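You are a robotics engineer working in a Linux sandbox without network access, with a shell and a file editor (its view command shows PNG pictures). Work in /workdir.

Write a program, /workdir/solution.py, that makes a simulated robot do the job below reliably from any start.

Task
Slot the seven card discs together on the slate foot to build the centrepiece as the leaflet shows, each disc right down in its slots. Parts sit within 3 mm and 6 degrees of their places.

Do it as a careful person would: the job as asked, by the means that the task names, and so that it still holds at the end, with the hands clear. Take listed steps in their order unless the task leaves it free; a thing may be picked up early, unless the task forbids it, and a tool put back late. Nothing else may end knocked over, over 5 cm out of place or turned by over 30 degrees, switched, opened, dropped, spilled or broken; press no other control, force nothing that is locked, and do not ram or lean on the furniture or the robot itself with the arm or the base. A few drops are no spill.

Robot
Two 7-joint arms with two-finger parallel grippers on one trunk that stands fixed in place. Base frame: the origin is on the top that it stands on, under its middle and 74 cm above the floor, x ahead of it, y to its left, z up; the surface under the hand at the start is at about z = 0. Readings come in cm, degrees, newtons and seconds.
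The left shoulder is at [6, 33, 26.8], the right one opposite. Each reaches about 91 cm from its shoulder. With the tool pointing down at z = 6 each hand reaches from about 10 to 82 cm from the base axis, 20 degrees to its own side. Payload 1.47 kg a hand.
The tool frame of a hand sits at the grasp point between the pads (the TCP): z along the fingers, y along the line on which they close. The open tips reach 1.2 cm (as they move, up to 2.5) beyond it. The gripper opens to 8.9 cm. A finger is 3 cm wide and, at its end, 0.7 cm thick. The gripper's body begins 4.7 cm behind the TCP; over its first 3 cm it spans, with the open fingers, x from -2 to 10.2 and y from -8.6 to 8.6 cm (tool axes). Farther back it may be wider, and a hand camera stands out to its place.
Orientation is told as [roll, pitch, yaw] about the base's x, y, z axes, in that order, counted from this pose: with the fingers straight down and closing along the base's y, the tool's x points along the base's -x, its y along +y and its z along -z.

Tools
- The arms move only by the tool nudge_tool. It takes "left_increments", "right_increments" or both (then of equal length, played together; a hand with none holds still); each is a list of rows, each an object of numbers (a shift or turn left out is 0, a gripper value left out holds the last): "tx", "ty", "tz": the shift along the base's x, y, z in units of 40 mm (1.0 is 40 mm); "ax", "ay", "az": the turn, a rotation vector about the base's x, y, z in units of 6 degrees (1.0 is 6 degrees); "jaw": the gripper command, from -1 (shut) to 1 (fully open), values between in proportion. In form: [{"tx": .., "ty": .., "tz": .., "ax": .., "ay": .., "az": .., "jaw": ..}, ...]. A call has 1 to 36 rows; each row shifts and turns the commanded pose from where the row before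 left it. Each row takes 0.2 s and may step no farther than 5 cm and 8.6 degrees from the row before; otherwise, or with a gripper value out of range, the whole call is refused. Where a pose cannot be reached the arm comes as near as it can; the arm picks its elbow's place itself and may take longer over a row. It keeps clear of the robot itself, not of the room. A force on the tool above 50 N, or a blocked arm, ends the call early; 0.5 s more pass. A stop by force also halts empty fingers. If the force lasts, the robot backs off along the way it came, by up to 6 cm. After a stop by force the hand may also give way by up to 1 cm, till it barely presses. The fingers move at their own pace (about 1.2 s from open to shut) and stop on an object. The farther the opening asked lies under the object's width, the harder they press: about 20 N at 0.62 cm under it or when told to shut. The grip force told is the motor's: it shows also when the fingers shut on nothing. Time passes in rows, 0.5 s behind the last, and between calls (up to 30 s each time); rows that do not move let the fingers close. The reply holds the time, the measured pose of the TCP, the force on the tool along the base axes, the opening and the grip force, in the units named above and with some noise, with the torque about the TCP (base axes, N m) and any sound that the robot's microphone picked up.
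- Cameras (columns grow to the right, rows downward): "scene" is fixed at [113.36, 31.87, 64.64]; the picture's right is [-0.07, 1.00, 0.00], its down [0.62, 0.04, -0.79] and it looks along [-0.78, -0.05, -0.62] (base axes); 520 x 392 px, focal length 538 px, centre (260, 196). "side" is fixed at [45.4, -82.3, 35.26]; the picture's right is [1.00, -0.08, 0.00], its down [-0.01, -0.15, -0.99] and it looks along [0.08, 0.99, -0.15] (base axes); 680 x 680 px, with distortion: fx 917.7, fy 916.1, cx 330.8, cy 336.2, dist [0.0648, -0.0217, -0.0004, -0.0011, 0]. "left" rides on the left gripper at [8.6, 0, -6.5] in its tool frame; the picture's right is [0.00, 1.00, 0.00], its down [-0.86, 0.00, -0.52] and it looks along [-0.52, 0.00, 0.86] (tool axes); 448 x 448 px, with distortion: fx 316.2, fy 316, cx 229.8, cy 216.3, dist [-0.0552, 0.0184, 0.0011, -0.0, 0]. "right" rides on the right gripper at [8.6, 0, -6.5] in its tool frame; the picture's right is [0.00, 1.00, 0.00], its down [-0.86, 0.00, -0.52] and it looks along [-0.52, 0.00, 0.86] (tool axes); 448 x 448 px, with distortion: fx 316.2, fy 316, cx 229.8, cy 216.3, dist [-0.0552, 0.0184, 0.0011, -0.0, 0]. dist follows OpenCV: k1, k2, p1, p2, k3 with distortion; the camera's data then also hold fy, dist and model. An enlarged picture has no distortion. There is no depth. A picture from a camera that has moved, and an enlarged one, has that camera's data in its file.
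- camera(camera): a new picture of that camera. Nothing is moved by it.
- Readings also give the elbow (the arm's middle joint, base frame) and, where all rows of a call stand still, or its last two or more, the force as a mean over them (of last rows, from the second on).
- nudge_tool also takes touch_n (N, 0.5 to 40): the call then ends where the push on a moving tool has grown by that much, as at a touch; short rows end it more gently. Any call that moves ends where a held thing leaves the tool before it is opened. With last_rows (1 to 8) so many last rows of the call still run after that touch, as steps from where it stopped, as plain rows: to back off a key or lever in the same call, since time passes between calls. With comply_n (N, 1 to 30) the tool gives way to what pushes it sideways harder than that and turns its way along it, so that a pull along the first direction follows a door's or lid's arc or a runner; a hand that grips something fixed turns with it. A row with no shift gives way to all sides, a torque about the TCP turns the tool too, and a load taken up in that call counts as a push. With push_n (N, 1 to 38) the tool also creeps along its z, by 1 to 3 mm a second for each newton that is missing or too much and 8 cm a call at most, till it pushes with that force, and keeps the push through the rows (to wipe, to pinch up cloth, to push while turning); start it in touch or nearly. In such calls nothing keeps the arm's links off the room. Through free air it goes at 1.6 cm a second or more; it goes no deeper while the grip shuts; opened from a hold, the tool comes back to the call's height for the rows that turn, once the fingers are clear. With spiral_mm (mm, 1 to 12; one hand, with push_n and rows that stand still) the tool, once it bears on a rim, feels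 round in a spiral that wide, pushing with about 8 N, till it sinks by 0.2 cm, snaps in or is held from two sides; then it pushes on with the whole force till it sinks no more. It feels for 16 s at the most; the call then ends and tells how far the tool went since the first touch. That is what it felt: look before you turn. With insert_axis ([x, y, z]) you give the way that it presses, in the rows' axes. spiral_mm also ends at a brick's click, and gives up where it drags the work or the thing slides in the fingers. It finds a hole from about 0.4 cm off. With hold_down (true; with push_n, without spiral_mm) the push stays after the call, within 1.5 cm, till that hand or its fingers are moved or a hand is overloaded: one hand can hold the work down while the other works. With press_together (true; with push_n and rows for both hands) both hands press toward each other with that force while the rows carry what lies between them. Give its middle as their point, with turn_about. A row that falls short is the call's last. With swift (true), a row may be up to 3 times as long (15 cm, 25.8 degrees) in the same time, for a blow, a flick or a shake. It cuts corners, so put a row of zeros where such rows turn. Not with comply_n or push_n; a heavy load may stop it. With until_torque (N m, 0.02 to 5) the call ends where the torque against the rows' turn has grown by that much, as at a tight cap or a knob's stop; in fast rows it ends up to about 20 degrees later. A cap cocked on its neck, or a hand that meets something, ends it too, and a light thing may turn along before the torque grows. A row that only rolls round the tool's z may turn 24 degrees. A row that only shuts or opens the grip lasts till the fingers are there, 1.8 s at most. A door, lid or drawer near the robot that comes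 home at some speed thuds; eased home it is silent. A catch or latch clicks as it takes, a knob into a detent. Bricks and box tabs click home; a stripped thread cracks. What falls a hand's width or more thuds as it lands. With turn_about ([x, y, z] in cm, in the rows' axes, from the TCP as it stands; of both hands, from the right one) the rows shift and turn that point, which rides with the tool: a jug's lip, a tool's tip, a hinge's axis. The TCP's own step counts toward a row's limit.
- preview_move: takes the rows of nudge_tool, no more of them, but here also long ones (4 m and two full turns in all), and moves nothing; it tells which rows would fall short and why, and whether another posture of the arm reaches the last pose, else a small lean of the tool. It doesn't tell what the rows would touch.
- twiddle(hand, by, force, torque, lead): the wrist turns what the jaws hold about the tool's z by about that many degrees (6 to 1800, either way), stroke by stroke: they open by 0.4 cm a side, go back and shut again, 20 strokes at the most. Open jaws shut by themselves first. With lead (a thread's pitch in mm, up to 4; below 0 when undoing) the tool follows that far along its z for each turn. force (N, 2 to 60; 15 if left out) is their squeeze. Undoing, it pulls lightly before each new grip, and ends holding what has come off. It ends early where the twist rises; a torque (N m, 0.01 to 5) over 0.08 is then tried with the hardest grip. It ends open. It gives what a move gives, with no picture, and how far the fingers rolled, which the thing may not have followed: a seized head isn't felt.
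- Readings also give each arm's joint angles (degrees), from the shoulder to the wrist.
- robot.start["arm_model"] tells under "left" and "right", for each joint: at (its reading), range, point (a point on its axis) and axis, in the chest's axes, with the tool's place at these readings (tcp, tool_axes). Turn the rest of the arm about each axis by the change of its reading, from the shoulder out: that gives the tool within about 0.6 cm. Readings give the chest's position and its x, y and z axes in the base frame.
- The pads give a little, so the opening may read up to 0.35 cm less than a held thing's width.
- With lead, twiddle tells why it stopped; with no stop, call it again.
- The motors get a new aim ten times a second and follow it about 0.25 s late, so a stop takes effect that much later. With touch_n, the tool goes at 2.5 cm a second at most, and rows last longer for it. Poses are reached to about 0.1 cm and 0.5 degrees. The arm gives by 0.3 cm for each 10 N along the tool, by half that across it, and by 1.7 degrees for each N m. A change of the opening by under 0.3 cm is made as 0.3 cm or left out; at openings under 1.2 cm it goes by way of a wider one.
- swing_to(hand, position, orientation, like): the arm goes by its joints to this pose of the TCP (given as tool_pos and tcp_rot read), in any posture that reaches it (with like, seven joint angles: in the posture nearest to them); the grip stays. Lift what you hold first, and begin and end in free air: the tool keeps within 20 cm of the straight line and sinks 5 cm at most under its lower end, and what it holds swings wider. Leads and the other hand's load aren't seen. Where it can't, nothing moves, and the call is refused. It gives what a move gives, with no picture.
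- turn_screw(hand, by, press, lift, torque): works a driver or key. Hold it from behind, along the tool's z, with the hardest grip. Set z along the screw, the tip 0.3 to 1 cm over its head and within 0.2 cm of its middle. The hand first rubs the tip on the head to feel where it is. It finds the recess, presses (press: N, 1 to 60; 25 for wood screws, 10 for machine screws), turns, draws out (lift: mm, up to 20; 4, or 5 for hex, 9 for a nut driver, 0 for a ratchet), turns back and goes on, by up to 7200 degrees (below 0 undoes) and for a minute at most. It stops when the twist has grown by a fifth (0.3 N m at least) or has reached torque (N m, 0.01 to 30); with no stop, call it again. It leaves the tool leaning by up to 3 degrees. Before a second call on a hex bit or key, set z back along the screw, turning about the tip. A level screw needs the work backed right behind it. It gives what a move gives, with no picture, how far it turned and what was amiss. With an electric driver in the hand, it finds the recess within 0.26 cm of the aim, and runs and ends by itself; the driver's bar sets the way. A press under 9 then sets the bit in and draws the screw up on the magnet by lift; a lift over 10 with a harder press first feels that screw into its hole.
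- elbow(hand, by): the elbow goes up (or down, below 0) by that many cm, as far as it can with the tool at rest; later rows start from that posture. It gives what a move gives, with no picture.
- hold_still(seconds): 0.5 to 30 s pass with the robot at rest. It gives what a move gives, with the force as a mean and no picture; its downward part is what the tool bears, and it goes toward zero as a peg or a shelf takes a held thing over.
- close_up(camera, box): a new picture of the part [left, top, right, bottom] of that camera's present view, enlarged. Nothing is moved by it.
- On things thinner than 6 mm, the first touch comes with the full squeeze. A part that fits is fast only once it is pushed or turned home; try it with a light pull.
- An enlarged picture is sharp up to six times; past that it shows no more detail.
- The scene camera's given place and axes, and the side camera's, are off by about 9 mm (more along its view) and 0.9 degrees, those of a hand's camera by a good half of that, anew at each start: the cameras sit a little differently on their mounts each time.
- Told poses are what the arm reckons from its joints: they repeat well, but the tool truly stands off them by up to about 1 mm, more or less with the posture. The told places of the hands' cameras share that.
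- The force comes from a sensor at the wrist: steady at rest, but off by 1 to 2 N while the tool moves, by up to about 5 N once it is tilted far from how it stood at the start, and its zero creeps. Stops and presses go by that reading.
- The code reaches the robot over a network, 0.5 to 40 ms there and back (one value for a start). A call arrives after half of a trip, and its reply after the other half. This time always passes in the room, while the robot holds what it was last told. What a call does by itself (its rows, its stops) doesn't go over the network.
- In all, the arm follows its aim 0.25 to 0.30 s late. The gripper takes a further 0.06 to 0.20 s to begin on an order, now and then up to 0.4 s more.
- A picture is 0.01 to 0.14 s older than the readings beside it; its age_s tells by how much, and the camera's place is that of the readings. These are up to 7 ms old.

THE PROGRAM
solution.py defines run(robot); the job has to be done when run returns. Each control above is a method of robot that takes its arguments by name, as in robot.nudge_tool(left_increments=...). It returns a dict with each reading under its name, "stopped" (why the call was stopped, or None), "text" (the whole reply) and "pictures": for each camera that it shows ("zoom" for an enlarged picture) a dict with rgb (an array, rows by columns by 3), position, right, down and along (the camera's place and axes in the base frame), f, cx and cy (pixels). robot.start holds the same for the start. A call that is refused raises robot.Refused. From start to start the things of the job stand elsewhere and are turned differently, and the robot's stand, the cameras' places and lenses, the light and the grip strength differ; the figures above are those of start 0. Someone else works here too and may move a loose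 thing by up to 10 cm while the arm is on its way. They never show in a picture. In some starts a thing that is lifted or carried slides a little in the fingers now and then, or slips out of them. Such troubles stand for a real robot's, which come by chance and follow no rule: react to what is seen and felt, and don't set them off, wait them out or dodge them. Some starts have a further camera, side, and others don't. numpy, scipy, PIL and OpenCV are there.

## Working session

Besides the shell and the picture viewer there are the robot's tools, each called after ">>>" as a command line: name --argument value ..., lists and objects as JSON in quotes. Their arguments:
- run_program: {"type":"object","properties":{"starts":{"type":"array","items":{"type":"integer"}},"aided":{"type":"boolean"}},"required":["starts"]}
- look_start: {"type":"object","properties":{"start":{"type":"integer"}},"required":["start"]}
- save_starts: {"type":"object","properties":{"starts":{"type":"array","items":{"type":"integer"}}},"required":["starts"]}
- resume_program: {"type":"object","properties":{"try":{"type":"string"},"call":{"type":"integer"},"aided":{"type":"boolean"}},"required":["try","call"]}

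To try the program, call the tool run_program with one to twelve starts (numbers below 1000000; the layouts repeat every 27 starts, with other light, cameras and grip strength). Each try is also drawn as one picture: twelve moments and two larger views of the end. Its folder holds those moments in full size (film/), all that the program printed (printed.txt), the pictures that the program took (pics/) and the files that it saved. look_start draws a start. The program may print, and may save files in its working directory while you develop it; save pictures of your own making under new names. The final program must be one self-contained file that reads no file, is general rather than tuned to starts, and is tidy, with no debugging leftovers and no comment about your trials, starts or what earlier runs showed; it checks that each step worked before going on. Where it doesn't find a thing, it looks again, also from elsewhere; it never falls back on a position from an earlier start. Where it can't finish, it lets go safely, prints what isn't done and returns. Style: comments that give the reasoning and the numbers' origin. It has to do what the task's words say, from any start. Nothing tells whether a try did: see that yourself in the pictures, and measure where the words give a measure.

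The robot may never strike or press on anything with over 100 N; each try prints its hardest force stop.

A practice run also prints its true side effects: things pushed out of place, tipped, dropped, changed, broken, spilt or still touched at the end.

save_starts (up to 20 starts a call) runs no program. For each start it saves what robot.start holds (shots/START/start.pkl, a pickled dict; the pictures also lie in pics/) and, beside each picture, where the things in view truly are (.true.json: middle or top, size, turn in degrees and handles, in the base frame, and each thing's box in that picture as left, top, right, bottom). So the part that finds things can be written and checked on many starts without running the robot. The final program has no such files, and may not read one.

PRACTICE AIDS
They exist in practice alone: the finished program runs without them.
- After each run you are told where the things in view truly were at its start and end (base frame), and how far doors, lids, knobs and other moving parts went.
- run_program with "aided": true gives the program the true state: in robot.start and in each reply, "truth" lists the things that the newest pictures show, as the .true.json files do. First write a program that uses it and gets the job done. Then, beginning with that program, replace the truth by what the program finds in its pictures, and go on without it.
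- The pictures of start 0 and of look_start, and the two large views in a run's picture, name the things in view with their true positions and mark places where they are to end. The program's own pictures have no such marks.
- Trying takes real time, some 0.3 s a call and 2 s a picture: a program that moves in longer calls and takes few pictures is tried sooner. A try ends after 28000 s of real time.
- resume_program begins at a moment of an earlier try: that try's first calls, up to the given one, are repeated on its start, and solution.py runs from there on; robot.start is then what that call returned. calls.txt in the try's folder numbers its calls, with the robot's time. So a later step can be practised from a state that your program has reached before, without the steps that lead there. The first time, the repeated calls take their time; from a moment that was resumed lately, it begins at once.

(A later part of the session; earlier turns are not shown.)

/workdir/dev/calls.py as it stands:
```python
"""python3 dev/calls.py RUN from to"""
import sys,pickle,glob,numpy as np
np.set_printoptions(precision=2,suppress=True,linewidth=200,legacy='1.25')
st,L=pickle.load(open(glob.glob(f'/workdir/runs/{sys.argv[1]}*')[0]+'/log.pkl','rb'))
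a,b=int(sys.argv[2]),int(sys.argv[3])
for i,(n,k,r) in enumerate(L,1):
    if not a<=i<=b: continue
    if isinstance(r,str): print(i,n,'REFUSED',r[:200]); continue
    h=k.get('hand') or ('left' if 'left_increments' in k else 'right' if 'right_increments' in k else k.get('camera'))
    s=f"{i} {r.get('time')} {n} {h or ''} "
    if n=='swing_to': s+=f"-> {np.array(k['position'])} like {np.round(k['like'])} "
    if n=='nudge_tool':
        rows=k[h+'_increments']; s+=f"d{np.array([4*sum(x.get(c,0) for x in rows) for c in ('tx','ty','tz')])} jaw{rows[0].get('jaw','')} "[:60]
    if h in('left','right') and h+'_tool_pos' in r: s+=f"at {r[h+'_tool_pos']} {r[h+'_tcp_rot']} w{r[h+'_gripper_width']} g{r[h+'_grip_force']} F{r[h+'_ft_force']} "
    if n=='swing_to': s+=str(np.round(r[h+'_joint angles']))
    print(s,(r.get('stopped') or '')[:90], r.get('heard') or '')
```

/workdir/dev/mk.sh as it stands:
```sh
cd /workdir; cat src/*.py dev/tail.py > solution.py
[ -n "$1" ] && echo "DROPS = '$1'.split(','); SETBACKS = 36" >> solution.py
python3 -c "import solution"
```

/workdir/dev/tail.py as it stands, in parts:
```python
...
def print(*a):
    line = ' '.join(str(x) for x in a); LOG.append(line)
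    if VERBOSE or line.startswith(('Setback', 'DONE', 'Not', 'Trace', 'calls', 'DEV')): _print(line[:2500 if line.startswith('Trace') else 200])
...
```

>>> run_program --starts '[100,101,102,103,104,105,106,107,108,109,110,111]'

```text
start 100: the program ran to its end; ended at 473 s after 342 calls; force stops 0; side effects: none; picture: runs/046_start100/film.png
truly, at the start (base frame, cm): slate foot middle [23.5, -26.4, 2.8], turned -10.0 degrees; slotted disc middle [8.3, -16.5, 4.2], turned -24.0 degrees; slotted disc middle [44.4, -42.1, 4.2], turned -57.0 degrees; slotted disc middle [10.5, -11.5, 4.2], turned -24.0 degrees; slotted disc middle [35.2, -48.1, 4.2], turned -57.0 degrees; slotted disc middle [6.0, -21.5, 4.2], turned -24.0 degrees; slotted disc middle [39.8, -45.1, 4.2], turned -57.0 degrees; slotted disc middle [12.8, -6.5, 4.2], turned -24.0 degrees; leaflet middle [45.6, -12.4, 13.3], turned -46.0 degrees; disc rack middle [39.8, -45.2, 0.8], turned -57.0 degrees
truly, at the end (base frame, cm): slate foot middle [23.5, -26.3, 2.8], turned -10.0 degrees; slotted disc middle [25.5, -26.7, 5.6], turned 80.0 degrees; slotted disc middle [21.5, -26.0, 5.6], turned 80.0 degrees; slotted disc middle [23.2, -28.4, 9.2], turned -10.0 degrees; slotted disc middle [23.8, -24.4, 9.2], turned -10.0 degrees; slotted disc middle [21.5, -26.1, 12.8], turned -100.0 degrees; slotted disc middle [25.4, -26.7, 12.8], turned 80.0 degrees; slotted disc middle [23.5, -26.4, 16.8], turned -10.0 degrees; leaflet middle [45.6, -12.4, 13.3], turned -46.0 degrees; disc rack middle [9.5, -14.0, 0.8], turned -24.0 degrees; disc rack middle [39.9, -45.2, 0.8], turned -57.0 degrees
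truly, parts that move: window handle turns from 0 (shut) to 90 (open) degrees: 0 at the start, 0 to 0 on the way, 0 at the end
All seven discs are down in their slots.

start 101: the program ran to its end; ended at 482 s after 346 calls; force stops 0; side effects: none; picture: runs/046_start101/film.png
truly, at the start (base frame, cm): slate foot middle [19.1, -9.5, 2.8], turned -97.0 degrees; slotted disc middle [15.7, 10.7, 4.2], turned -95.0 degrees; slotted disc middle [27.3, -23.6, 4.2], turned -87.0 degrees; slotted disc middle [21.2, 10.2, 4.2], turned -95.0 degrees; slotted disc middle [16.4, -24.2, 4.2], turned -87.0 degrees; slotted disc middle [10.2, 11.2, 4.2], turned -95.0 degrees; slotted disc middle [21.9, -23.9, 4.2], turned -87.0 degrees; slotted disc middle [26.7, 9.7, 4.2], turned -95.0 degrees; leaflet middle [51.5, -1.3, 13.3], turned -102.0 degrees; disc rack middle [21.9, -24.0, 0.8], turned -87.0 degrees; disc rack middle [18.4, 10.3, 0.8], turned -95.0 degrees
truly, at the end (base frame, cm): slate foot middle [19.1, -9.5, 2.8], turned -97.0 degrees; slotted disc middle [19.4, -7.5, 5.6], turned -7.0 degrees; slotted disc middle [18.9, -11.5, 5.6], turned -7.0 degrees; slotted disc middle [21.1, -9.8, 9.2], turned 82.0 degrees; slotted disc middle [17.2, -9.3, 9.2], turned -98.0 degrees; slotted disc middle [18.9, -11.5, 12.8], turned -8.0 degrees; slotted disc middle [19.4, -7.5, 12.8], turned -8.0 degrees; slotted disc middle [19.2, -9.6, 16.8], turned -98.0 degrees; disc rack middle [21.9, -24.0, 0.8], turned -87.0 degrees; leaflet middle [51.5, -1.3, 13.3], turned -102.0 degrees; disc rack middle [18.5, 10.3, 0.8], turned -95.0 degrees
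All seven discs are down in their slots.

start 102: the program ran to its end; ended at 470 s after 328 calls; force stops 0; side effects: none; picture: runs/046_start102/film.png
truly, at the start (base frame, cm): slate foot middle [41.4, 27.8, 2.8], turned 76.0 degrees; slotted disc middle [35.9, 10.0, 4.2], turned 68.0 degrees; slotted disc middle [53.6, 43.0, 4.2], turned 78.0 degrees; slotted disc middle [30.8, 12.1, 4.2], turned 68.0 degrees; slotted disc middle [64.4, 40.7, 4.2], turned 78.0 degrees; slotted disc middle [41.0, 7.9, 4.2], turned 68.0 degrees; slotted disc middle [59.0, 41.8, 4.2], turned 78.0 degrees; slotted disc middle [25.7, 14.2, 4.2], turned 68.0 degrees; leaflet middle [33.5, 54.0, 13.3], turned 49.0 degrees; disc rack middle [33.4, 11.2, 0.8], turned 68.0 degrees; disc rack middle [59.0, 42.0, 0.8], turned 78.0 degrees
truly, at the end (base frame, cm): slate foot middle [41.4, 27.8, 2.8], turned 76.0 degrees; slotted disc middle [40.9, 25.9, 5.6], turned -14.0 degrees; slotted disc middle [41.9, 29.8, 5.6], turned -14.0 degrees; slotted disc middle [39.5, 28.3, 9.2], turned 76.0 degrees; slotted disc middle [43.3, 27.3, 9.2], turned 76.0 degrees; slotted disc middle [40.9, 25.9, 12.8], turned -14.0 degrees; slotted disc middle [41.9, 29.8, 12.8], turned -14.0 degrees; slotted disc middle [41.4, 27.9, 16.8], turned 76.0 degrees; disc rack middle [59.0, 42.0, 0.8], turned 78.0 degrees; disc rack middle [33.3, 11.2, 0.8], turned 68.0 degrees; leaflet middle [33.5, 54.0, 13.3], turned 49.0 degrees
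truly, parts that move: window handle turns from 0 (shut) to 90 (open) degrees: 0 at the start, 0 to 0 on the way, 0 at the end
All seven discs are down in their slots.

start 103: the program ran to its end; ended at 480 s after 354 calls; force stops 0; side effects: none; picture: runs/046_start103/film.png
truly, at the start (base frame, cm): slate foot middle [43.8, 30.3, 2.8], turned 50.0 degrees; slotted disc middle [31.0, 13.6, 4.2], turned 32.0 degrees; slotted disc middle [55.7, 49.7, 4.2], turned 11.0 degrees; slotted disc middle [28.1, 18.2, 4.2], turned 32.0 degrees; slotted disc middle [57.7, 38.9, 4.2], turned 11.0 degrees; slotted disc middle [33.9, 8.9, 4.2], turned 32.0 degrees; slotted disc middle [56.7, 44.3, 4.2], turned 11.0 degrees; slotted disc middle [25.2, 22.9, 4.2], turned 32.0 degrees; leaflet middle [29.3, 56.6, 13.3], turned 55.0 degrees; disc rack middle [56.8, 44.3, 0.8], turned 11.0 degrees; disc rack middle [29.6, 16.0, 0.8], turned 32.0 degrees
truly, at the end (base frame, cm): slate foot middle [43.8, 30.3, 2.8], turned 50.0 degrees; slotted disc middle [45.1, 31.8, 5.6], turned -40.0 degrees; slotted disc middle [42.6, 28.8, 5.6], turned -40.0 degrees; slotted disc middle [42.3, 31.6, 9.2], turned 50.0 degrees; slotted disc middle [45.4, 29.0, 9.2], turned 50.0 degrees; slotted disc middle [42.6, 28.8, 12.8], turned -40.0 degrees; slotted disc middle [45.1, 31.8, 12.8], turned -40.0 degrees; slotted disc middle [43.8, 30.3, 16.8], turned 50.0 degrees; leaflet middle [29.3, 56.6, 13.3], turned 55.0 degrees; disc rack middle [56.8, 44.3, 0.8], turned 11.0 degrees; disc rack middle [29.6, 16.0, 0.8], turned 32.0 degrees
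All seven discs are down in their slots.

start 104: the program ran to its end; ended at 445 s after 317 calls; force stops 0; side effects: none; picture: runs/046_start104/film.png
truly, at the start (base frame, cm): slate foot middle [18.2, -3.0, 2.8], turned -96.0 degrees; slotted disc middle [21.5, 10.3, 4.2], turned -91.0 degrees; slotted disc middle [20.4, -22.3, 4.2], turned -95.0 degrees; slotted disc middle [27.0, 10.2, 4.2], turned -91.0 degrees; slotted disc middle [9.4, -21.3, 4.2], turned -95.0 degrees; slotted disc middle [16.0, 10.4, 4.2], turned -91.0 degrees; slotted disc middle [14.9, -21.8, 4.2], turned -95.0 degrees; slotted disc middle [32.5, 10.1, 4.2], turned -91.0 degrees; leaflet middle [51.5, -12.5, 13.3], turned -106.0 degrees; disc rack middle [24.3, 10.1, 0.8], turned -91.0 degrees
truly, at the end (base frame, cm): slate foot middle [18.2, -3.0, 2.8], turned -96.0 degrees; slotted disc middle [18.0, -4.9, 5.6], turned -6.0 degrees; slotted disc middle [18.3, -1.0, 5.6], turned -6.0 degrees; slotted disc middle [20.1, -3.2, 9.2], turned -96.0 degrees; slotted disc middle [16.2, -2.8, 9.2], turned 85.0 degrees; slotted disc middle [18.3, -1.0, 12.8], turned -5.0 degrees; slotted disc middle [18.0, -4.9, 12.8], turned 174.0 degrees; slotted disc middle [18.1, -2.9, 16.8], turned -95.0 degrees; disc rack middle [24.3, 10.1, 0.8], turned -91.0 degrees; leaflet middle [51.5, -12.5, 13.3], turned -106.0 degrees; disc rack middle [14.9, -21.9, 0.8], turned -95.0 degrees
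All seven discs are down in their slots.

start 105: the program ran to its end; ended at 476 s after 346 calls; force stops 0; side effects: none; picture: runs/046_start105/film.png
truly, at the start (base frame, cm): slate foot middle [16.5, -2.7, 2.8], turned -86.0 degrees; slotted disc middle [8.7, 18.4, 4.2], turned -78.0 degrees; slotted disc middle [26.1, -20.0, 4.2], turned -93.0 degrees; slotted disc middle [14.1, 19.5, 4.2], turned -78.0 degrees; slotted disc middle [15.1, -19.4, 4.2], turned -93.0 degrees; slotted disc middle [3.3, 17.2, 4.2], turned -78.0 degrees; slotted disc middle [20.6, -19.7, 4.2], turned -93.0 degrees; slotted disc middle [19.5, 20.7, 4.2], turned -78.0 degrees; leaflet middle [52.7, -8.2, 13.3], turned -109.0 degrees; disc rack middle [20.6, -19.8, 0.8], turned -93.0 degrees
truly, at the end (base frame, cm): slate foot middle [16.5, -2.8, 2.8], turned -86.0 degrees; slotted disc middle [16.7, -4.8, 5.6], turned 4.0 degrees; slotted disc middle [16.4, -0.8, 5.6], turned 4.0 degrees; slotted disc middle [14.5, -2.9, 9.2], turned -86.0 degrees; slotted disc middle [18.5, -2.6, 9.2], turned 94.0 degrees; slotted disc middle [16.4, -0.8, 12.8], turned -176.0 degrees; slotted disc middle [16.7, -4.8, 12.8], turned 4.0 degrees; slotted disc middle [16.5, -2.7, 16.8], turned -85.0 degrees; disc rack middle [20.6, -19.8, 0.8], turned -93.0 degrees; leaflet middle [52.7, -8.2, 13.3], turned -109.0 degrees; disc rack middle [11.5, 18.9, 0.8], turned -78.0 degrees
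All seven discs are down in their slots.

start 106: the program ran to its end; ended at 664 s after 1462 calls; force stops 0; side effects: none; picture: runs/046_start106/film.png
truly, at the start (base frame, cm): slate foot middle [19.6, -11.4, 2.8], turned -71.0 degrees; slotted disc middle [17.3, 13.0, 4.2], turned -95.0 degrees; slotted disc middle [27.9, -24.7, 4.2], turned -64.0 degrees; slotted disc middle [22.7, 12.5, 4.2], turned -95.0 degrees; slotted disc middle [18.0, -29.5, 4.2], turned -64.0 degrees; slotted disc middle [11.8, 13.5, 4.2], turned -95.0 degrees; slotted disc middle [23.0, -27.1, 4.2], turned -64.0 degrees; slotted disc middle [28.2, 12.1, 4.2], turned -95.0 degrees; leaflet middle [53.1, -3.9, 13.3], turned -89.0 degrees; disc rack middle [23.0, -27.2, 0.8], turned -64.0 degrees; disc rack middle [20.0, 12.7, 0.8], turned -95.0 degrees
truly, at the end (base frame, cm): slate foot middle [19.6, -11.4, 2.8], turned -71.0 degrees; slotted disc middle [19.0, -9.5, 5.6], turned -160.0 degrees; slotted disc middle [20.3, -13.3, 5.6], turned 20.0 degrees; slotted disc middle [17.8, -12.1, 9.2], turned -70.0 degrees; slotted disc middle [21.6, -10.7, 9.2], turned 109.0 degrees; slotted disc middle [19.0, -9.5, 12.8], turned -160.0 degrees; slotted disc middle [20.4, -13.3, 12.8], turned -160.0 degrees; slotted disc middle [19.6, -11.4, 16.8], turned 110.0 degrees; disc rack middle [22.9, -27.3, 0.8], turned -64.0 degrees; leaflet middle [53.1, -3.9, 13.3], turned -89.0 degrees; disc rack middle [19.8, 12.7, 0.8], turned -95.0 degrees
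Setback: no clear way for the arm
Setback: no hand can get to a place to look from
Setback: no hand can get to a place to look from
Setback: no hand can get to a place to look from
Setback: the left arm found no way
Setback: no hand can get to a place to look from
Setback: no hand can get to a place to look from
Setback: no hand can get to a place to look from
Setback: the left arm found no way
Setback: no hand can get to a place to look from
Setback: no hand can get to a place to look from
Setback: no hand can get to a place to look from
Setback: the left arm found no way
Setback: no hand can get to a place to look from
Setback: no hand can get to a place to look from
Setback: no hand can get to a place to look from
Setback: the left arm found no way
Setback: no hand can get to a place to look from
Setback: no hand can get to a place to look from
Setback: no hand can get to a place to look from
Setback: the left arm found no way
Setback: no hand can get to a place to look from
Setback: no hand can get to a place to look from
Setback: no hand can get to a place to look from
Setback: the left arm found no way
Setback: no hand can get to a place to look from
Setback: no hand can get to a place to look from
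Setback: no hand can get to a place to look from
Setback: the left arm found no way
Setback: no hand can get to a place to look from
Setback: no hand can get to a place to look from
All seven discs are down in their slots.

start 107: the program ran to its end; ended at 588 s after 391 calls; force stops 0; side effects: none; picture: runs/046_start107/film.png
truly, at the start (base frame, cm): slate foot middle [14.5, -5.9, 2.8], turned -107.0 degrees; slotted disc middle [7.8, 12.5, 4.2], turned -62.0 degrees; slotted disc middle [29.3, -29.8, 4.2], turned -82.0 degrees; slotted disc middle [12.7, 15.1, 4.2], turned -62.0 degrees; slotted disc middle [18.4, -31.4, 4.2], turned -82.0 degrees; slotted disc middle [2.9, 10.0, 4.2], turned -62.0 degrees; slotted disc middle [23.8, -30.6, 4.2], turned -82.0 degrees; slotted disc middle [17.6, 17.6, 4.2], turned -62.0 degrees; leaflet middle [53.0, -2.9, 13.3], turned -98.0 degrees; disc rack middle [23.8, -30.7, 0.8], turned -82.0 degrees
truly, at the end (base frame, cm): slate foot middle [14.5, -5.9, 2.8], turned -107.0 degrees; slotted disc middle [15.1, -4.0, 5.6], turned -17.0 degrees; slotted disc middle [13.9, -7.8, 5.6], turned -17.0 degrees; slotted disc middle [16.4, -6.5, 9.2], turned -107.0 degrees; slotted disc middle [12.6, -5.3, 9.2], turned 73.0 degrees; slotted disc middle [15.1, -4.0, 12.8], turned 164.0 degrees; slotted disc middle [13.9, -7.8, 12.8], turned -16.0 degrees; slotted disc middle [14.5, -5.9, 16.8], turned -107.0 degrees; leaflet middle [53.0, -2.9, 13.3], turned -98.0 degrees; disc rack middle [10.3, 13.7, 0.8], turned -62.0 degrees; disc rack middle [23.8, -30.7, 0.8], turned -82.0 degrees
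Setback: a pink disc has slipped out of the fingers
All seven discs are down in their slots.

start 108: the program ran to its end; ended at 577 s after 416 calls; force stops 0; side effects: none; picture: runs/046_start108/film.png
truly, at the start (base frame, cm): slate foot middle [49.6, 31.6, 2.8], turned 47.0 degrees; slotted disc middle [42.3, 20.3, 4.2], turned 53.0 degrees; slotted disc middle [54.9, 43.0, 4.2], turned 79.0 degrees; slotted disc middle [37.9, 23.6, 4.2], turned 53.0 degrees; slotted disc middle [65.7, 41.0, 4.2], turned 79.0 degrees; slotted disc middle [46.7, 17.0, 4.2], turned 53.0 degrees; slotted disc middle [60.3, 42.0, 4.2], turned 79.0 degrees; slotted disc middle [33.5, 26.9, 4.2], turned 53.0 degrees; leaflet middle [29.9, 52.1, 13.3], turned 41.0 degrees; disc rack middle [40.1, 22.0, 0.8], turned 53.0 degrees; disc rack middle [60.3, 42.1, 0.8], turned 79.0 degrees
truly, at the end (base frame, cm): slate foot middle [49.6, 31.6, 2.8], turned 47.0 degrees; slotted disc middle [48.3, 30.2, 5.6], turned -43.0 degrees; slotted disc middle [51.0, 33.1, 5.6], turned -43.0 degrees; slotted disc middle [48.2, 33.0, 9.2], turned 47.0 degrees; slotted disc middle [51.1, 30.3, 9.2], turned 47.0 degrees; slotted disc middle [48.3, 30.2, 12.8], turned -42.0 degrees; slotted disc middle [51.0, 33.1, 12.8], turned 137.0 degrees; slotted disc middle [49.6, 31.6, 16.8], turned 47.0 degrees; disc rack middle [40.1, 22.0, 0.8], turned 53.0 degrees; disc rack middle [60.2, 42.1, 0.8], turned 80.0 degrees; leaflet middle [29.9, 52.1, 13.3], turned 41.0 degrees
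Setback: a green disc has slipped out of the fingers
Setback: a green disc had to be shifted
All seven discs are down in their slots.

start 109: the program ran to its end; ended at 551 s after 389 calls; force stops 0; side effects: none; picture: runs/046_start109/film.png
truly, at the start (base frame, cm): slate foot middle [20.8, -27.2, 2.8], turned -69.0 degrees; slotted disc middle [1.1, -18.0, 4.2], turned -50.0 degrees; slotted disc middle [35.8, -31.1, 4.2], turned -26.0 degrees; slotted disc middle [5.3, -14.5, 4.2], turned -50.0 degrees; slotted disc middle [31.0, -41.0, 4.2], turned -26.0 degrees; slotted disc middle [-3.1, -21.6, 4.2], turned -50.0 degrees; slotted disc middle [33.4, -36.1, 4.2], turned -26.0 degrees; slotted disc middle [9.5, -10.9, 4.2], turned -50.0 degrees; leaflet middle [43.9, -9.0, 13.3], turned -34.0 degrees; disc rack middle [33.5, -36.1, 0.8], turned -26.0 degrees
truly, at the end (base frame, cm): slate foot middle [20.9, -27.2, 2.8], turned -69.0 degrees; slotted disc middle [20.1, -25.4, 5.6], turned -159.0 degrees; slotted disc middle [21.6, -29.1, 5.6], turned -159.0 degrees; slotted disc middle [22.7, -26.5, 9.2], turned -69.0 degrees; slotted disc middle [19.0, -28.0, 9.2], turned 111.0 degrees; slotted disc middle [21.5, -29.1, 12.8], turned -159.0 degrees; slotted disc middle [20.1, -25.4, 12.8], turned 21.0 degrees; slotted disc middle [20.8, -27.3, 16.8], turned -69.0 degrees; disc rack middle [33.5, -36.2, 0.8], turned -26.0 degrees; leaflet middle [43.9, -9.0, 13.3], turned -34.0 degrees; disc rack middle [3.2, -16.4, 0.8], turned -50.0 degrees
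truly, parts that move: window handle turns from 0 (shut) to 90 (open) degrees: 0 at the start, 0 to 0 on the way, 0 at the end
Setback: the left arm falls short
All seven discs are down in their slots.

start 110: the program ran to its end; ended at 445 s after 314 calls; force stops 0; side effects: none; picture: runs/046_start110/film.png
truly, at the start (base frame, cm): slate foot middle [42.2, 27.1, 2.8], turned 25.0 degrees; slotted disc middle [34.0, 1.3, 4.2], turned 17.0 degrees; slotted disc middle [56.5, 36.3, 4.2], turned 47.0 degrees; slotted disc middle [32.4, 6.6, 4.2], turned 17.0 degrees; slotted disc middle [64.5, 28.8, 4.2], turned 47.0 degrees; slotted disc middle [35.6, -3.9, 4.2], turned 17.0 degrees; slotted disc middle [60.5, 32.5, 4.2], turned 47.0 degrees; slotted disc middle [30.7, 11.8, 4.2], turned 17.0 degrees; leaflet middle [35.7, 49.7, 13.3], turned 48.0 degrees; disc rack middle [33.3, 4.0, 0.8], turned 17.0 degrees; disc rack middle [60.6, 32.6, 0.8], turned 47.0 degrees
truly, at the end (base frame, cm): slate foot middle [42.2, 27.1, 2.8], turned 25.0 degrees; slotted disc middle [40.4, 26.2, 5.6], turned 115.0 degrees; slotted disc middle [44.0, 27.9, 5.6], turned -65.0 degrees; slotted disc middle [43.0, 25.3, 9.2], turned 25.0 degrees; slotted disc middle [41.3, 28.9, 9.2], turned 25.0 degrees; slotted disc middle [40.3, 26.2, 12.8], turned 115.0 degrees; slotted disc middle [44.0, 27.9, 12.8], turned -65.0 degrees; slotted disc middle [42.2, 27.1, 16.8], turned 25.0 degrees; leaflet middle [35.7, 49.7, 13.3], turned 48.0 degrees; disc rack middle [60.6, 32.6, 0.8], turned 47.0 degrees; disc rack middle [33.3, 3.9, 0.8], turned 17.0 degrees
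All seven discs are down in their slots.

start 111: the program ran to its end; ended at 455 s after 333 calls; force stops 0; side effects: none; picture: runs/046_start111/film.png
truly, at the start (base frame, cm): slate foot middle [45.7, 20.3, 2.8], turned 30.0 degrees; slotted disc middle [29.8, 9.4, 4.2], turned 65.0 degrees; slotted disc middle [61.6, 34.2, 4.2], turned 27.0 degrees; slotted disc middle [24.8, 11.7, 4.2], turned 65.0 degrees; slotted disc middle [66.5, 24.4, 4.2], turned 27.0 degrees; slotted disc middle [34.8, 7.0, 4.2], turned 65.0 degrees; slotted disc middle [64.0, 29.3, 4.2], turned 27.0 degrees; slotted disc middle [19.9, 14.0, 4.2], turned 65.0 degrees; leaflet middle [34.6, 47.2, 13.3], turned 46.0 degrees; disc rack middle [27.4, 10.6, 0.8], turned 65.0 degrees; disc rack middle [64.1, 29.4, 0.8], turned 27.0 degrees
truly, at the end (base frame, cm): slate foot middle [45.7, 20.3, 2.8], turned 30.0 degrees; slotted disc middle [44.0, 19.3, 5.6], turned 120.0 degrees; slotted disc middle [47.4, 21.3, 5.6], turned -60.0 degrees; slotted disc middle [46.7, 18.6, 9.2], turned 30.0 degrees; slotted disc middle [44.7, 22.0, 9.2], turned 30.0 degrees; slotted disc middle [44.0, 19.3, 12.8], turned 120.0 degrees; slotted disc middle [47.4, 21.3, 12.8], turned -60.0 degrees; slotted disc middle [45.7, 20.3, 16.8], turned 30.0 degrees; leaflet middle [34.6, 47.2, 13.3], turned 46.0 degrees; disc rack middle [27.3, 10.7, 0.8], turned 65.0 degrees; disc rack middle [64.1, 29.4, 0.8], turned 27.0 degrees
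truly, parts that move: window handle turns from 0 (shut) to 90 (open) degrees: 0 at the start, 0 to 0 on the way, 0 at the end
All seven discs are down in their slots.
```

```bash
cd /workdir; cp solution.py dev/final_046.py; ls runs/046_start106 runs/046_start106/film; wc -l runs/046_start106/calls.txt; awk 'NR<=400' runs/046_start106/calls.txt | cut -c1-220 | grep -n -i "refus" | head -20; head -30 runs/046_start106/calls.txt | cut -c1-250
```

```text
runs/046_start106:
calls.txt
film
film.png
pics
printed.txt
solution.py

runs/046_start106/film:
00_0s.png
01_41s.png
02_65s.png
03_99s.png
04_124s.png
05_176s.png
06_219s.png
07_300s.png
08_369s.png
09_505s.png
10_594s.png
11_664s.png
388 runs/046_start106/calls.txt
1 3.3 s nudge_tool
2 5.1 s nudge_tool
3 8.0 s nudge_tool
4 9.8 s nudge_tool
5 9.8 s camera
6 10.0 s camera
7 10.1 s camera
8 13.2 s swing_to
9 16.9 s swing_to
10 17.9 s swing_to
11 20.1 s swing_to
12 21.1 s hold_still
13 21.1 s camera
14 21.3 s close_up
15 28.9 s swing_to
16 30.9 s swing_to
17 33.8 s swing_to
18 34.8 s hold_still
19 34.8 s camera
20 35.0 s close_up
21 39.4 s swing_to
22 40.6 s swing_to
23 43.5 s swing_to
24 44.6 s swing_to
25 45.7 s hold_still
26 45.7 s camera
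27 45.9 s close_up
28 49.3 s swing_to
29 50.6 s swing_to
30 53.1 s swing_to
```

View /workdir/runs/046_start106/film.png

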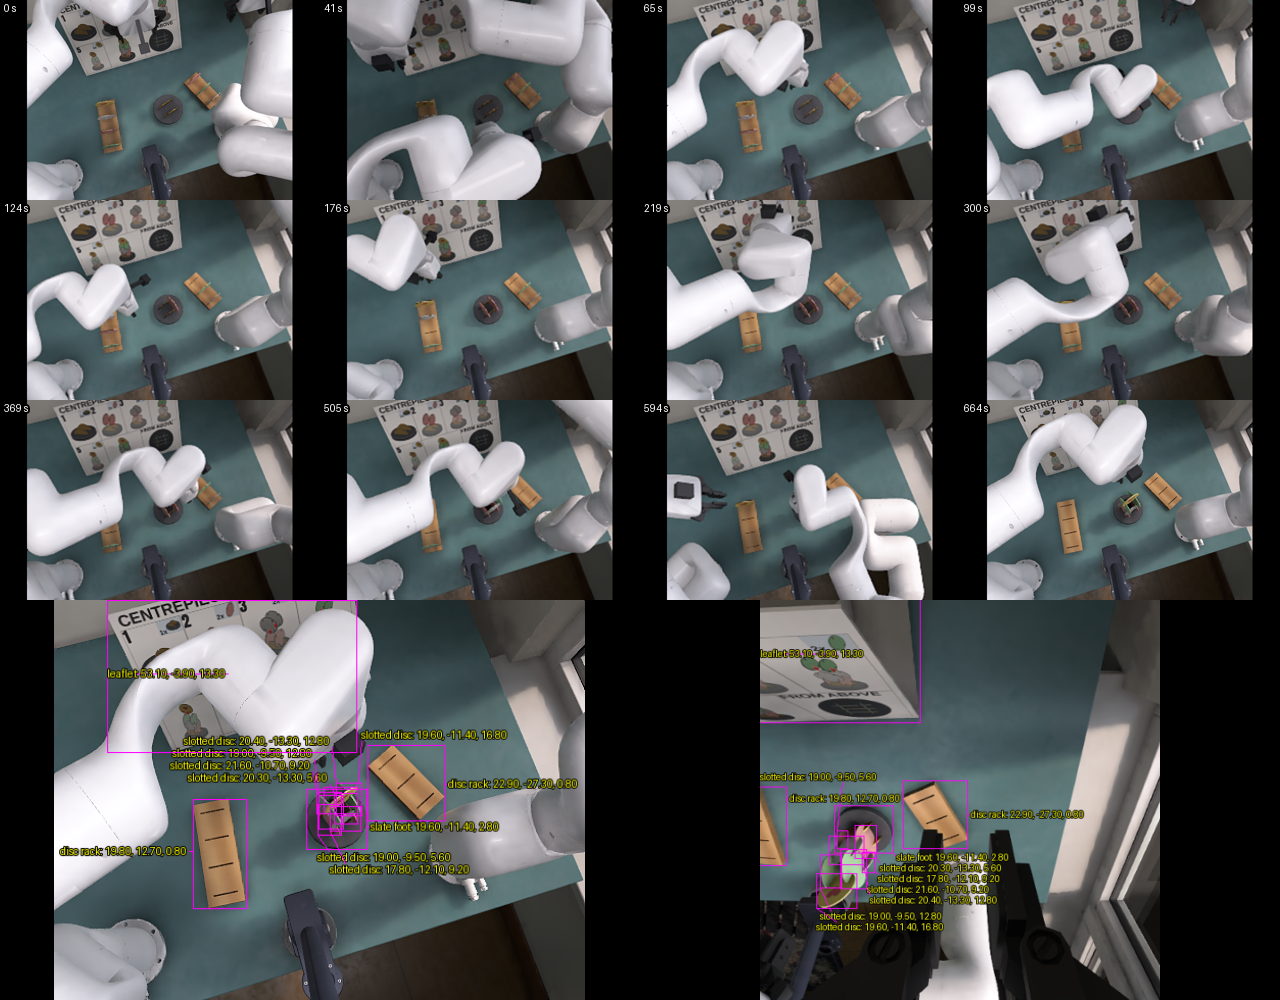

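```bash
cd /workdir && sed -n '105,160p' runs/046_start106/calls.txt | tr '\n' ';'; sh dev/mk.sh
```

```text
105 148.0 s hold_still;106 148.0 s close_up;107 151.9 s nudge_tool;108 152.9 s hold_still;109 152.9 s close_up;110 154.3 s swing_to;111 155.3 s hold_still;112 155.4 s close_up;113 157.1 s nudge_tool;114 159.2 s nudge_tool;115 160.4 s nudge_tool;116 161.9 s nudge_tool;117 164.5 s swing_to;118 165.8 s swing_to;119 167.3 s swing_to;120 168.4 s hold_still;121 168.4 s close_up;122 171.9 s swing_to;123 172.9 s hold_still;124 173.0 s close_up;125 174.1 s nudge_tool;126 175.9 s swing_to;127 178.0 s swing_to;128 179.9 s swing_to;129 181.9 s swing_to;130 185.2 s nudge_tool;131 186.4 s nudge_tool;132 187.5 s nudge_tool;133 188.6 s hold_still;134 188.6 s close_up;135 191.2 s nudge_tool;136 192.4 s nudge_tool;137 193.9 s hold_still;138 195.3 s nudge_tool;139 196.6 s nudge_tool;140 197.8 s nudge_tool;141 199.1 s swing_to;142 201.8 s swing_to;143 205.2 s swing_to;144 207.8 s swing_to;145 229.6 s swing_to;146 234.1 s swing_to;147 236.0 s swing_to;148 242.2 s swing_to;149 244.3 s swing_to;150 250.9 s swing_to;151 272.8 s swing_to;152 277.0 s swing_to;153 290.9 s swing_to;154 295.2 s swing_to;155 296.4 s swing_to;156 299.7 s swing_to;157 302.0 s swing_to;158 310.9 s swing_to;159 342.0 s swing_to;160 355.8 s swing_to;
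```

>>> run_program --starts '[106,109]' --aided true

```text
start 106: the program ran to its end; ended at 503 s after 350 calls; force stops 0; side effects: none; picture: runs/047_start106/film.png
truly, at the start (base frame, cm): slate foot middle [19.6, -11.4, 2.8], turned -71.0 degrees; slotted disc middle [17.3, 13.0, 4.2], turned -95.0 degrees; slotted disc middle [27.9, -24.7, 4.2], turned -64.0 degrees; slotted disc middle [22.7, 12.5, 4.2], turned -95.0 degrees; slotted disc middle [18.0, -29.5, 4.2], turned -64.0 degrees; slotted disc middle [11.8, 13.5, 4.2], turned -95.0 degrees; slotted disc middle [23.0, -27.1, 4.2], turned -64.0 degrees; slotted disc middle [28.2, 12.1, 4.2], turned -95.0 degrees; leaflet middle [53.1, -3.9, 13.3], turned -89.0 degrees; disc rack middle [23.0, -27.2, 0.8], turned -64.0 degrees; disc rack middle [20.0, 12.7, 0.8], turned -95.0 degrees
truly, at the end (base frame, cm): slate foot middle [19.6, -11.4, 2.8], turned -71.0 degrees; slotted disc middle [19.0, -9.5, 5.6], turned -161.0 degrees; slotted disc middle [20.3, -13.3, 5.6], turned 20.0 degrees; slotted disc middle [21.5, -10.7, 9.2], turned -71.0 degrees; slotted disc middle [17.7, -12.1, 9.2], turned 109.0 degrees; slotted disc middle [19.0, -9.5, 12.8], turned 19.0 degrees; slotted disc middle [20.3, -13.3, 12.8], turned -161.0 degrees; slotted disc middle [19.6, -11.4, 16.8], turned 110.0 degrees; disc rack middle [23.0, -27.2, 0.8], turned -64.0 degrees; leaflet middle [53.1, -3.9, 13.3], turned -89.0 degrees; disc rack middle [19.8, 12.7, 0.8], turned -95.0 degrees
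Setback: the left hand cannot work there
DEV at call 122 166.5
DONE 502.5
calls 350 cpu 70

start 109: the program ran to its end; ended at 516 s after 364 calls; force stops 0; side effects: none; picture: runs/047_start109/film.png
truly, at the start (base frame, cm): slate foot middle [20.8, -27.2, 2.8], turned -69.0 degrees; slotted disc middle [1.1, -18.0, 4.2], turned -50.0 degrees; slotted disc middle [35.8, -31.1, 4.2], turned -26.0 degrees; slotted disc middle [5.3, -14.5, 4.2], turned -50.0 degrees; slotted disc middle [31.0, -41.0, 4.2], turned -26.0 degrees; slotted disc middle [-3.1, -21.6, 4.2], turned -50.0 degrees; slotted disc middle [33.4, -36.1, 4.2], turned -26.0 degrees; slotted disc middle [9.5, -10.9, 4.2], turned -50.0 degrees; leaflet middle [43.9, -9.0, 13.3], turned -34.0 degrees; disc rack middle [33.5, -36.1, 0.8], turned -26.0 degrees
truly, at the end (base frame, cm): slate foot middle [20.9, -27.2, 2.8], turned -69.0 degrees; slotted disc middle [20.2, -25.4, 5.6], turned -159.0 degrees; slotted disc middle [21.6, -29.1, 5.6], turned -159.0 degrees; slotted disc middle [22.7, -26.5, 9.2], turned -70.0 degrees; slotted disc middle [19.0, -27.9, 9.2], turned 110.0 degrees; slotted disc middle [21.5, -29.1, 12.8], turned -159.0 degrees; slotted disc middle [20.1, -25.3, 12.8], turned 21.0 degrees; slotted disc middle [20.9, -27.2, 16.8], turned -70.0 degrees; disc rack middle [33.5, -36.1, 0.8], turned -26.0 degrees; leaflet middle [43.9, -9.0, 13.3], turned -34.0 degrees; disc rack middle [3.3, -16.2, 0.8], turned -50.0 degrees
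truly, parts that move: window handle turns from 0 (shut) to 90 (open) degrees: 0 at the start, 0 to 0 on the way, 0 at the end
DONE 515.8
calls 364 cpu 54
```

```bash
cd /workdir && python3 dev/calls.py 047_start106 112 150 | cut -c1-260; cat dev/mkres.py dev/snap.py dev/t_snap.py | head -80; ls runs/046_start106/pics | sed -n '55,80p'
```

```text
112 153.8 nudge_tool left d[0 0 0] jaw-0.5955056179775281 at [17.65, -9.96, 7.95] [-0.2, -30.1, 19.6] w1.8 g0.0 F[0.1, 0.0, -0.3]   
113 155.4 nudge_tool left d[ 0.  0. 11.] jaw at [17.58, -9.96, 18.93] [-0.2, -30.0, 19.6] w1.8 g0.1 F[0.1, 0.2, -0.4]   
114 157.1 swing_to right -> [ 48.55 -22.24  41.93] like [ 45.  -5. -30.  90.   0.  95.   0.] at [48.62, -22.16, 41.93] [-2.4, -0.7, -164.9] w1.76 g0.0 F[0.3, -0.1, -0.4] [ 36.  -4. -22.  90.   1.  95.  -1.]  
115 158.6 swing_to left -> [18.04 -4.6  34.37] like [ 79. -13.  -0. 111. -11.  86. -24.] at [18.01, -4.6, 34.42] [-8.3, -8.6, 76.8] w1.8 g0.0 F[-0.2, -0.1, -0.3] [ 80. -13.  -0. 112. -11.  86. -24.]  
116 159.9 swing_to left -> [ 20.52 -14.24  19.65] like [ 73.   6.   0. 115.  -0.  59.   2.] at [20.55, -14.18, 19.63] [0.0, -0.5, 109.4] w1.8 g0.0 F[-0.2, 0.3, -0.7] [ 74.   7.  -2. 114.   0.  60.   2.]  
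117 160.9 hold_still    
118 None close_up left   
119 164.3 swing_to left -> [30.91  6.57 25.34] like [ 46. -22.   0. 134.   0.  68.  12.] at [30.88, 6.6, 25.41] [0.3, 0.0, 145.0] w1.8 g0.0 F[0.3, 0.1, -0.1] [ 45. -22.   2. 134.   1.  68.  11.]  
120 165.3 hold_still    
121 None close_up left   
122 166.5 nudge_tool left d[0 0 0] jaw-0.5955056179775281 at [30.88, 6.6, 25.36] [0.1, 0.0, 145.0] w1.8 g0.0 F[0.0, -0.2, -0.6]   
123 168.3 swing_to left -> [ 21.88 -18.07  19.75] like [ 72.  14.   1. 105.  -0.  61.   2.] at [21.82, -18.11, 19.78] [-0.2, -0.2, 109.6] w1.8 g0.0 F[-0.2, -0.1, -0.2] [ 70.  14.   3. 104.  -1.  62.   3.]  
124 169.3 hold_still    
125 None close_up left   
126 170.8 swing_to left -> [ 20.5  -14.25  19.61] like [ 71.   6.   2. 115.  -0.  59.   2.] at [20.51, -14.3, 19.64] [-0.1, 0.1, 109.7] w1.8 g0.1 F[-0.4, 0.0, -0.3] [ 69.   6.   4. 115.  -1.  59.   3.]  
127 171.8 hold_still    
128 None close_up left   
129 175.9 swing_to left -> [43.85 11.11 42.45] like [30. -5.  0. 90.  0. 95.  0.] at [43.87, 11.18, 42.43] [0.1, 0.1, 149.8] w1.8 g0.1 F[-0.3, 0.4, -0.3] [31. -5. -1. 90.  0. 95. -0.]  
130 178.3 swing_to right -> [25.14 -2.54 41.24] like [-20. -41.  47. 105.  30. 104.  52.] at [25.16, -2.54, 41.18] [0.1, 0.0, 155.1] w1.76 g0.1 F[0.1, 0.0, 0.3] [-20. -41.  47. 105.  29. 104.  52.]  
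131 180.0 swing_to right -> [ 19.51 -11.49  21.24] like [-25. -90.  49. 150.  53. 110.  24.] at [19.54, -11.51, 21.2] [-0.1, 0.1, 154.9] w1.76 g0.0 F[-0.1, -0.1, 0.2] [-22. -88.  49. 150.  52. 106.  26.]  
132 181.0 hold_still    
133 None close_up right   
134 183.3 swing_to right -> [ 21.59 -19.22  31.24] like [-32. -77.  32. 141.  33. 110. -26.] at [21.63, -19.24, 31.23] [0.1, -0.1, -164.9] w1.76 g0.0 F[-0.1, 0.0, -0.1] [-28. -75.  31. 141.  32. 108. -23.]  
135 184.3 hold_still    
136 None close_up right   
137 186.7 swing_to right -> [ 19.51 -11.49  20.24] like [-26. -93.  50. 151.  56. 111. -82.] at [19.51, -11.54, 20.24] [0.1, 0.1, -99.7] w1.76 g0.2 F[0.0, -0.2, 0.2] [-22. -89.  51. 151.  54. 106. -80.]  
138 187.7 hold_still    
139 None close_up right   
140 189.3 swing_to right -> [ 17.52 -11.67  31.24] like [-25. -80.  37. 136.  41. 115. -92.] at [17.53, -11.65, 31.23] [0.2, 0.1, -84.9] w1.76 g0.1 F[-0.1, -0.1, 0.0] [-20. -77.  37. 137.  39. 112. -89.]  
141 190.3 hold_still    
142 None close_up right   
143 192.2 swing_to right -> [22.6  -5.96 40.16] like [-27. -56.  42. 111.  36. 112. -95.] at [22.61, -5.93, 40.17] [-0.4, -1.1, -70.0] w1.76 g0.1 F[-0.1, 0.0, 0.1] [-23. -53.  42. 111.  34. 110. -92.]  
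144 193.8 swing_to right -> [ 19.51 -11.49  21.24] like [ -26.  -91.   49.  149.   54.  110. -136.] at [19.53, -11.54, 21.16] [-0.1, -0.2, -44.9] w1.76 g0.1 F[-0.2, -0.2, 0.1] [ -26.  -92.   49.  150.   54.  111. -137.]  
145 194.9 hold_still    
146 None close_up right   
147 197.1 swing_to left -> [37.45  2.34 41.93] like [ 75.  -5. -30.  90.   0.  95.   0.] at [37.41, 2.32, 41.93] [2.7, -0.7, 135.0] w1.8 g0.1 F[0.1, 0.3, -0.3] [ 70.  -5. -26.  90.   1.  95.  -0.]  
148 199.2 swing_to right -> [21.99 -8.77 41.3 ] like [ -27.  -57.   38.  112.   33.  114. -123.] at [22.01, -8.77, 41.34] [-0.9, -0.7, -45.6] w1.76 g0.1 F[0.0, 0.0, -0.1] [ -25.  -56.   38.  112.   33.  114. -122.]  
149 200.3 swing_to right -> [21.16 -6.08 50.03] like [ -15.  -38.   38.   91.   26.  118. -107.] at [21.12, -6.06, 50.07] [0.4, -0.2, -43.1] w1.76 g0.1 F[-0.3, 0.0, 0.3] [ -15.  -38.   38.   91.   26.  118. -108.]  
150 202.9 swing_to right -> [11.83  2.49 60.26] like [ 81.  12.  -1.  31.   0. 138. -64.] at [11.84, 2.49, 60.23] [0.0, -0.1, -35.1] w1.76 g0.1 F[-0.1, -0.4, 0.2] [ 76.  11.   7.  31.  -2. 137. -63.]  
"""python3 dev/mkres.py snapfile : build solution.py that goes on from this snapshot for one disc"""
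import sys,os,pickle,glob,zlib,base64,cv2,numpy as np
os.system('sh /workdir/dev/mk.sh')
s=pickle.load(open(sys.argv[1],'rb')); d=glob.glob(f"/workdir/runs/{s['run']}*")[0]; st,_=pickle.load(open(d+'/log.pkl','rb')); st.pop('truth',None)
for c,p in st['pictures'].items(): p['rgb']=cv2.imread(f'{d}/pics/000_{c}.png')*0
open('/workdir/solution.py','a').write(f"SETBACKS = 12\nRESTORE = {base64.b64encode(zlib.compress(pickle.dumps((st,s))))!r}\n")
"""restore(file) -> Job in that state, with the present source"""
import glob,sys,os
for f in sorted(glob.glob('/workdir/src/*.py'))+['/workdir/dev/tail.py']: exec(compile(open(f).read(),f,'exec'))
class Still:
    class Refused(Exception): pass
def restore(file):
    s=pickle.load(open(file,'rb')); d=glob.glob(f"/workdir/runs/{s['run']}*")[0]
    st,_=pickle.load(open(d+'/log.pkl','rb'))
    for c,p in st['pictures'].items(): p['rgb']=cv2.imread(f'{d}/pics/000_{c}.png')[:,:,::-1]
    r=Still(); r.start=st; job=Job(r); b=job.body; b.readings.update(s['readings']); b.table=s['table']; b.camera_errors=s['errors']; job.lost=[]
    for h in HANDS: b.arms[h].cover(GAP)
    for kind,name,T,discs in s['things']:
        if kind=='Stray':
            t=Stray(Part(DISC[discs[0][0]],None,discs[0][0]),T[:3,3] if T is not None else None,T); t.parts[0].place=discs[0][1]; b.things.append(t); continue
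        t=next(t for t in b.things if t.name==name); t.T=T
        for x in t.discs(): t.remove(x)
        t.parts+=[Part(DISC[c],p,c) for c,p in discs]
    return job
"""python3 dev/t_snap.py RUN : pickle the program's world at each fetch of a loose disc -> snaps/"""
import glob,sys,os
code=open(glob.glob(f'/workdir/runs/{sys.argv[1]}*/solution.py')[0]).read()
exec(compile(code,'sol','exec')); exec(open('/workdir/dev/replay.py').read())
fake=Fake(sys.argv[1]); rec=Recorder(fake)
if DROPS: install_drops(rec)
_fetch=Job.fetch; seen=set()
def fetch(self):
    b=self.body
    if any(isinstance(t,Stray) for t in b.known()) and fake.i not in seen:
        seen.add(fake.i)
        snap=dict(run=sys.argv[1],call=fake.i,readings={k:v for k,v in b.readings.items() if k not in('pictures','truth')},table=b.table,errors=b.camera_errors,
          things=[(type(t).__name__,t.name,t.T,[(d.colour,d.place) for d in t.discs()]) for t in b.things])
        pickle.dump(snap,open(f'/workdir/snaps/{sys.argv[1]}_{fake.i:04d}.pkl','wb'))
    return _fetch(self)
Job.fetch=fetch
_print=lambda *a:None
try: Job(rec).build()
except BaseException as e: sys.stdout.write(repr(e)[:100]+'\n')
sys.stdout.write(f'{sys.argv[1]} {len(seen)} snaps, to call {fake.i} of {len(fake.L)}\n')
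124_zoom.json
124_zoom.png
1275_zoom.json
1275_zoom.png
1281_zoom.json
1281_zoom.png
1284_zoom.json
1284_zoom.png
1287_zoom.json
1287_zoom.png
128_zoom.json
128_zoom.png
1290_zoom.json
1290_zoom.png
1293_zoom.json
1293_zoom.png
1305_zoom.json
1305_zoom.png
1310_zoom.json
1310_zoom.png
1315_zoom.json
1315_zoom.png
131_zoom.json
131_zoom.png
1320_zoom.json
1320_zoom.png
```

```bash
cd /workdir && cat > solution.py <<'EOF'
import numpy as np
def run(robot):
    s = robot.start
    for k in s:
        if k not in ('pictures', 'arm_model', 'truth', 'text'): print(k, s[k])
    print(s.get('text'))
    p, r, q = np.array(s['left_tool_pos']), s['left_tcp_rot'], s['left_joint angles']
    tests = [(p + d, r, q) for d in ((0, 0, 0), (0, 0, 8), (-8, 0, 0), (0, 8, 0), (0, -8, 0))]
    tests += [((43.85, 11.11, 42.45), (0, 0, 150), (30, -5, 0, 90, 0, 95, 0))]
    for pos, rot, like in tests:
        try:
            x = robot.swing_to(hand='left', position=list(map(float, pos)), orientation=list(rot), like=list(like))
            print('OK', pos, x['left_joint angles'], x['stopped'])
            break
        except robot.Refused as e:
            print('REFUSED', pos, e)
    robot.camera(camera='scene')
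EOF
```

```text
(no output)
```

>>> resume_program --try "046_start106" --call 144 --aided true

```text
start 106: the program ran to its end; ended at 208 s after 2 calls; force stops 0; side effects: cp white1 is still touched; picture: runs/048_start106/film.png
truly, at the start (base frame, cm): slate foot middle [19.6, -11.4, 2.8], turned -71.0 degrees; slotted disc middle [17.3, 13.0, 4.2], turned -95.0 degrees; slotted disc middle [27.9, -24.7, 4.2], turned -64.0 degrees; slotted disc middle [22.7, 12.5, 4.2], turned -95.0 degrees; slotted disc middle [18.0, -29.5, 4.2], turned -64.0 degrees; slotted disc middle [11.8, 13.5, 4.2], turned -95.0 degrees; slotted disc middle [23.0, -27.1, 4.2], turned -64.0 degrees; slotted disc middle [28.2, 12.1, 4.2], turned -95.0 degrees; leaflet middle [53.1, -3.9, 13.3], turned -89.0 degrees; disc rack middle [23.0, -27.2, 0.8], turned -64.0 degrees; disc rack middle [20.0, 12.7, 0.8], turned -95.0 degrees
truly, at the end (base frame, cm): slate foot middle [19.6, -11.4, 2.8], turned -71.0 degrees; slotted disc middle [19.0, -9.5, 5.6], turned -161.0 degrees; slotted disc middle [20.3, -13.3, 5.6], turned 20.0 degrees; slotted disc middle [45.5, -8.7, 33.0], turned 165.0 degrees; slotted disc middle [18.0, -29.5, 4.2], turned -64.0 degrees; slotted disc middle [11.8, 13.5, 4.2], turned -95.0 degrees; slotted disc middle [23.0, -27.1, 4.2], turned -64.0 degrees; slotted disc middle [28.2, 12.1, 4.2], turned -95.0 degrees; leaflet middle [53.1, -3.9, 13.3], turned -89.0 degrees; disc rack middle [23.0, -27.2, 0.8], turned -64.0 degrees
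stopped None
time 207.2
left_tool_pos [43.36, -7.83, 34.49]
left_tcp_rot [-10.8, -56.2, -11.7]
left_ft_force [-0.1, 1.0, -1.2]
left_moment [-0.12, -0.1, -0.11]
left_gripper_width 0.23
left_grip_force 23.5
left_joint angles [54.0, 5.0, 15.2, 110.5, 110.7, -39.9, 98.0]
left_elbow [9.39, 26.02, 55.51]
right_tool_pos [50.92, -34.09, 38.5]
right_tcp_rot [-4.9, -5.1, -179.7]
right_ft_force [0.1, 0.0, 0.0]
right_moment [-0.02, 0.0, 0.0]
right_gripper_width 1.76
right_grip_force 0.0
right_joint angles [90.2, -5.4, -89.9, 90.0, -0.5, 95.0, 0.4]
right_elbow [11.3, -35.7, 56.02]
chest position [-0.01, -0.03, 26.79]
chest axes [[1.0, 0.0, 0.0], [0.0, 1.0, 0.0], [0.0, 0.0, 1.0]]
time: 207.2
left_tool_pos: [43.36, -7.83, 34.49]
left_tcp_rot: [-10.8, -56.2, -11.7]
left_ft_force: [-0.1, 1.0, -1.2]
left_moment: [-0.12, -0.1, -0.11]
left_gripper_width: 0.23
left_grip_force: 23.5
left_joint angles: [54.0, 5.0, 15.2, 110.5, 110.7, -39.9, 98.0]
left_elbow: [9.39, 26.02, 55.51]
right_tool_pos: [50.92, -34.09, 38.5]
right_tcp_rot: [-4.9, -5.1, -179.7]
right_ft_force: [0.1, 0.0, 0.0]
right_moment: [-0.02, 0.0, 0.0]
right_gripper_width: 1.76
right_grip_force: 0.0
right_joint angles: [90.2, -5.4, -89.9, 90.0, -0.5, 95.0, 0.4]
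right_elbow: [11.3, -35.7, 56.02]
chest position: [-0.01, -0.03, 26.79]
chest axes: [[1.0, 0.0, 0.0], [0.0, 1.0, 0.0], [0.0, 0.0, 1.0]]
OK [43.36 -7.83 34.49] [54.0, 5.0, 15.2, 110.5, 110.7, -39.9, 98.0] None
```

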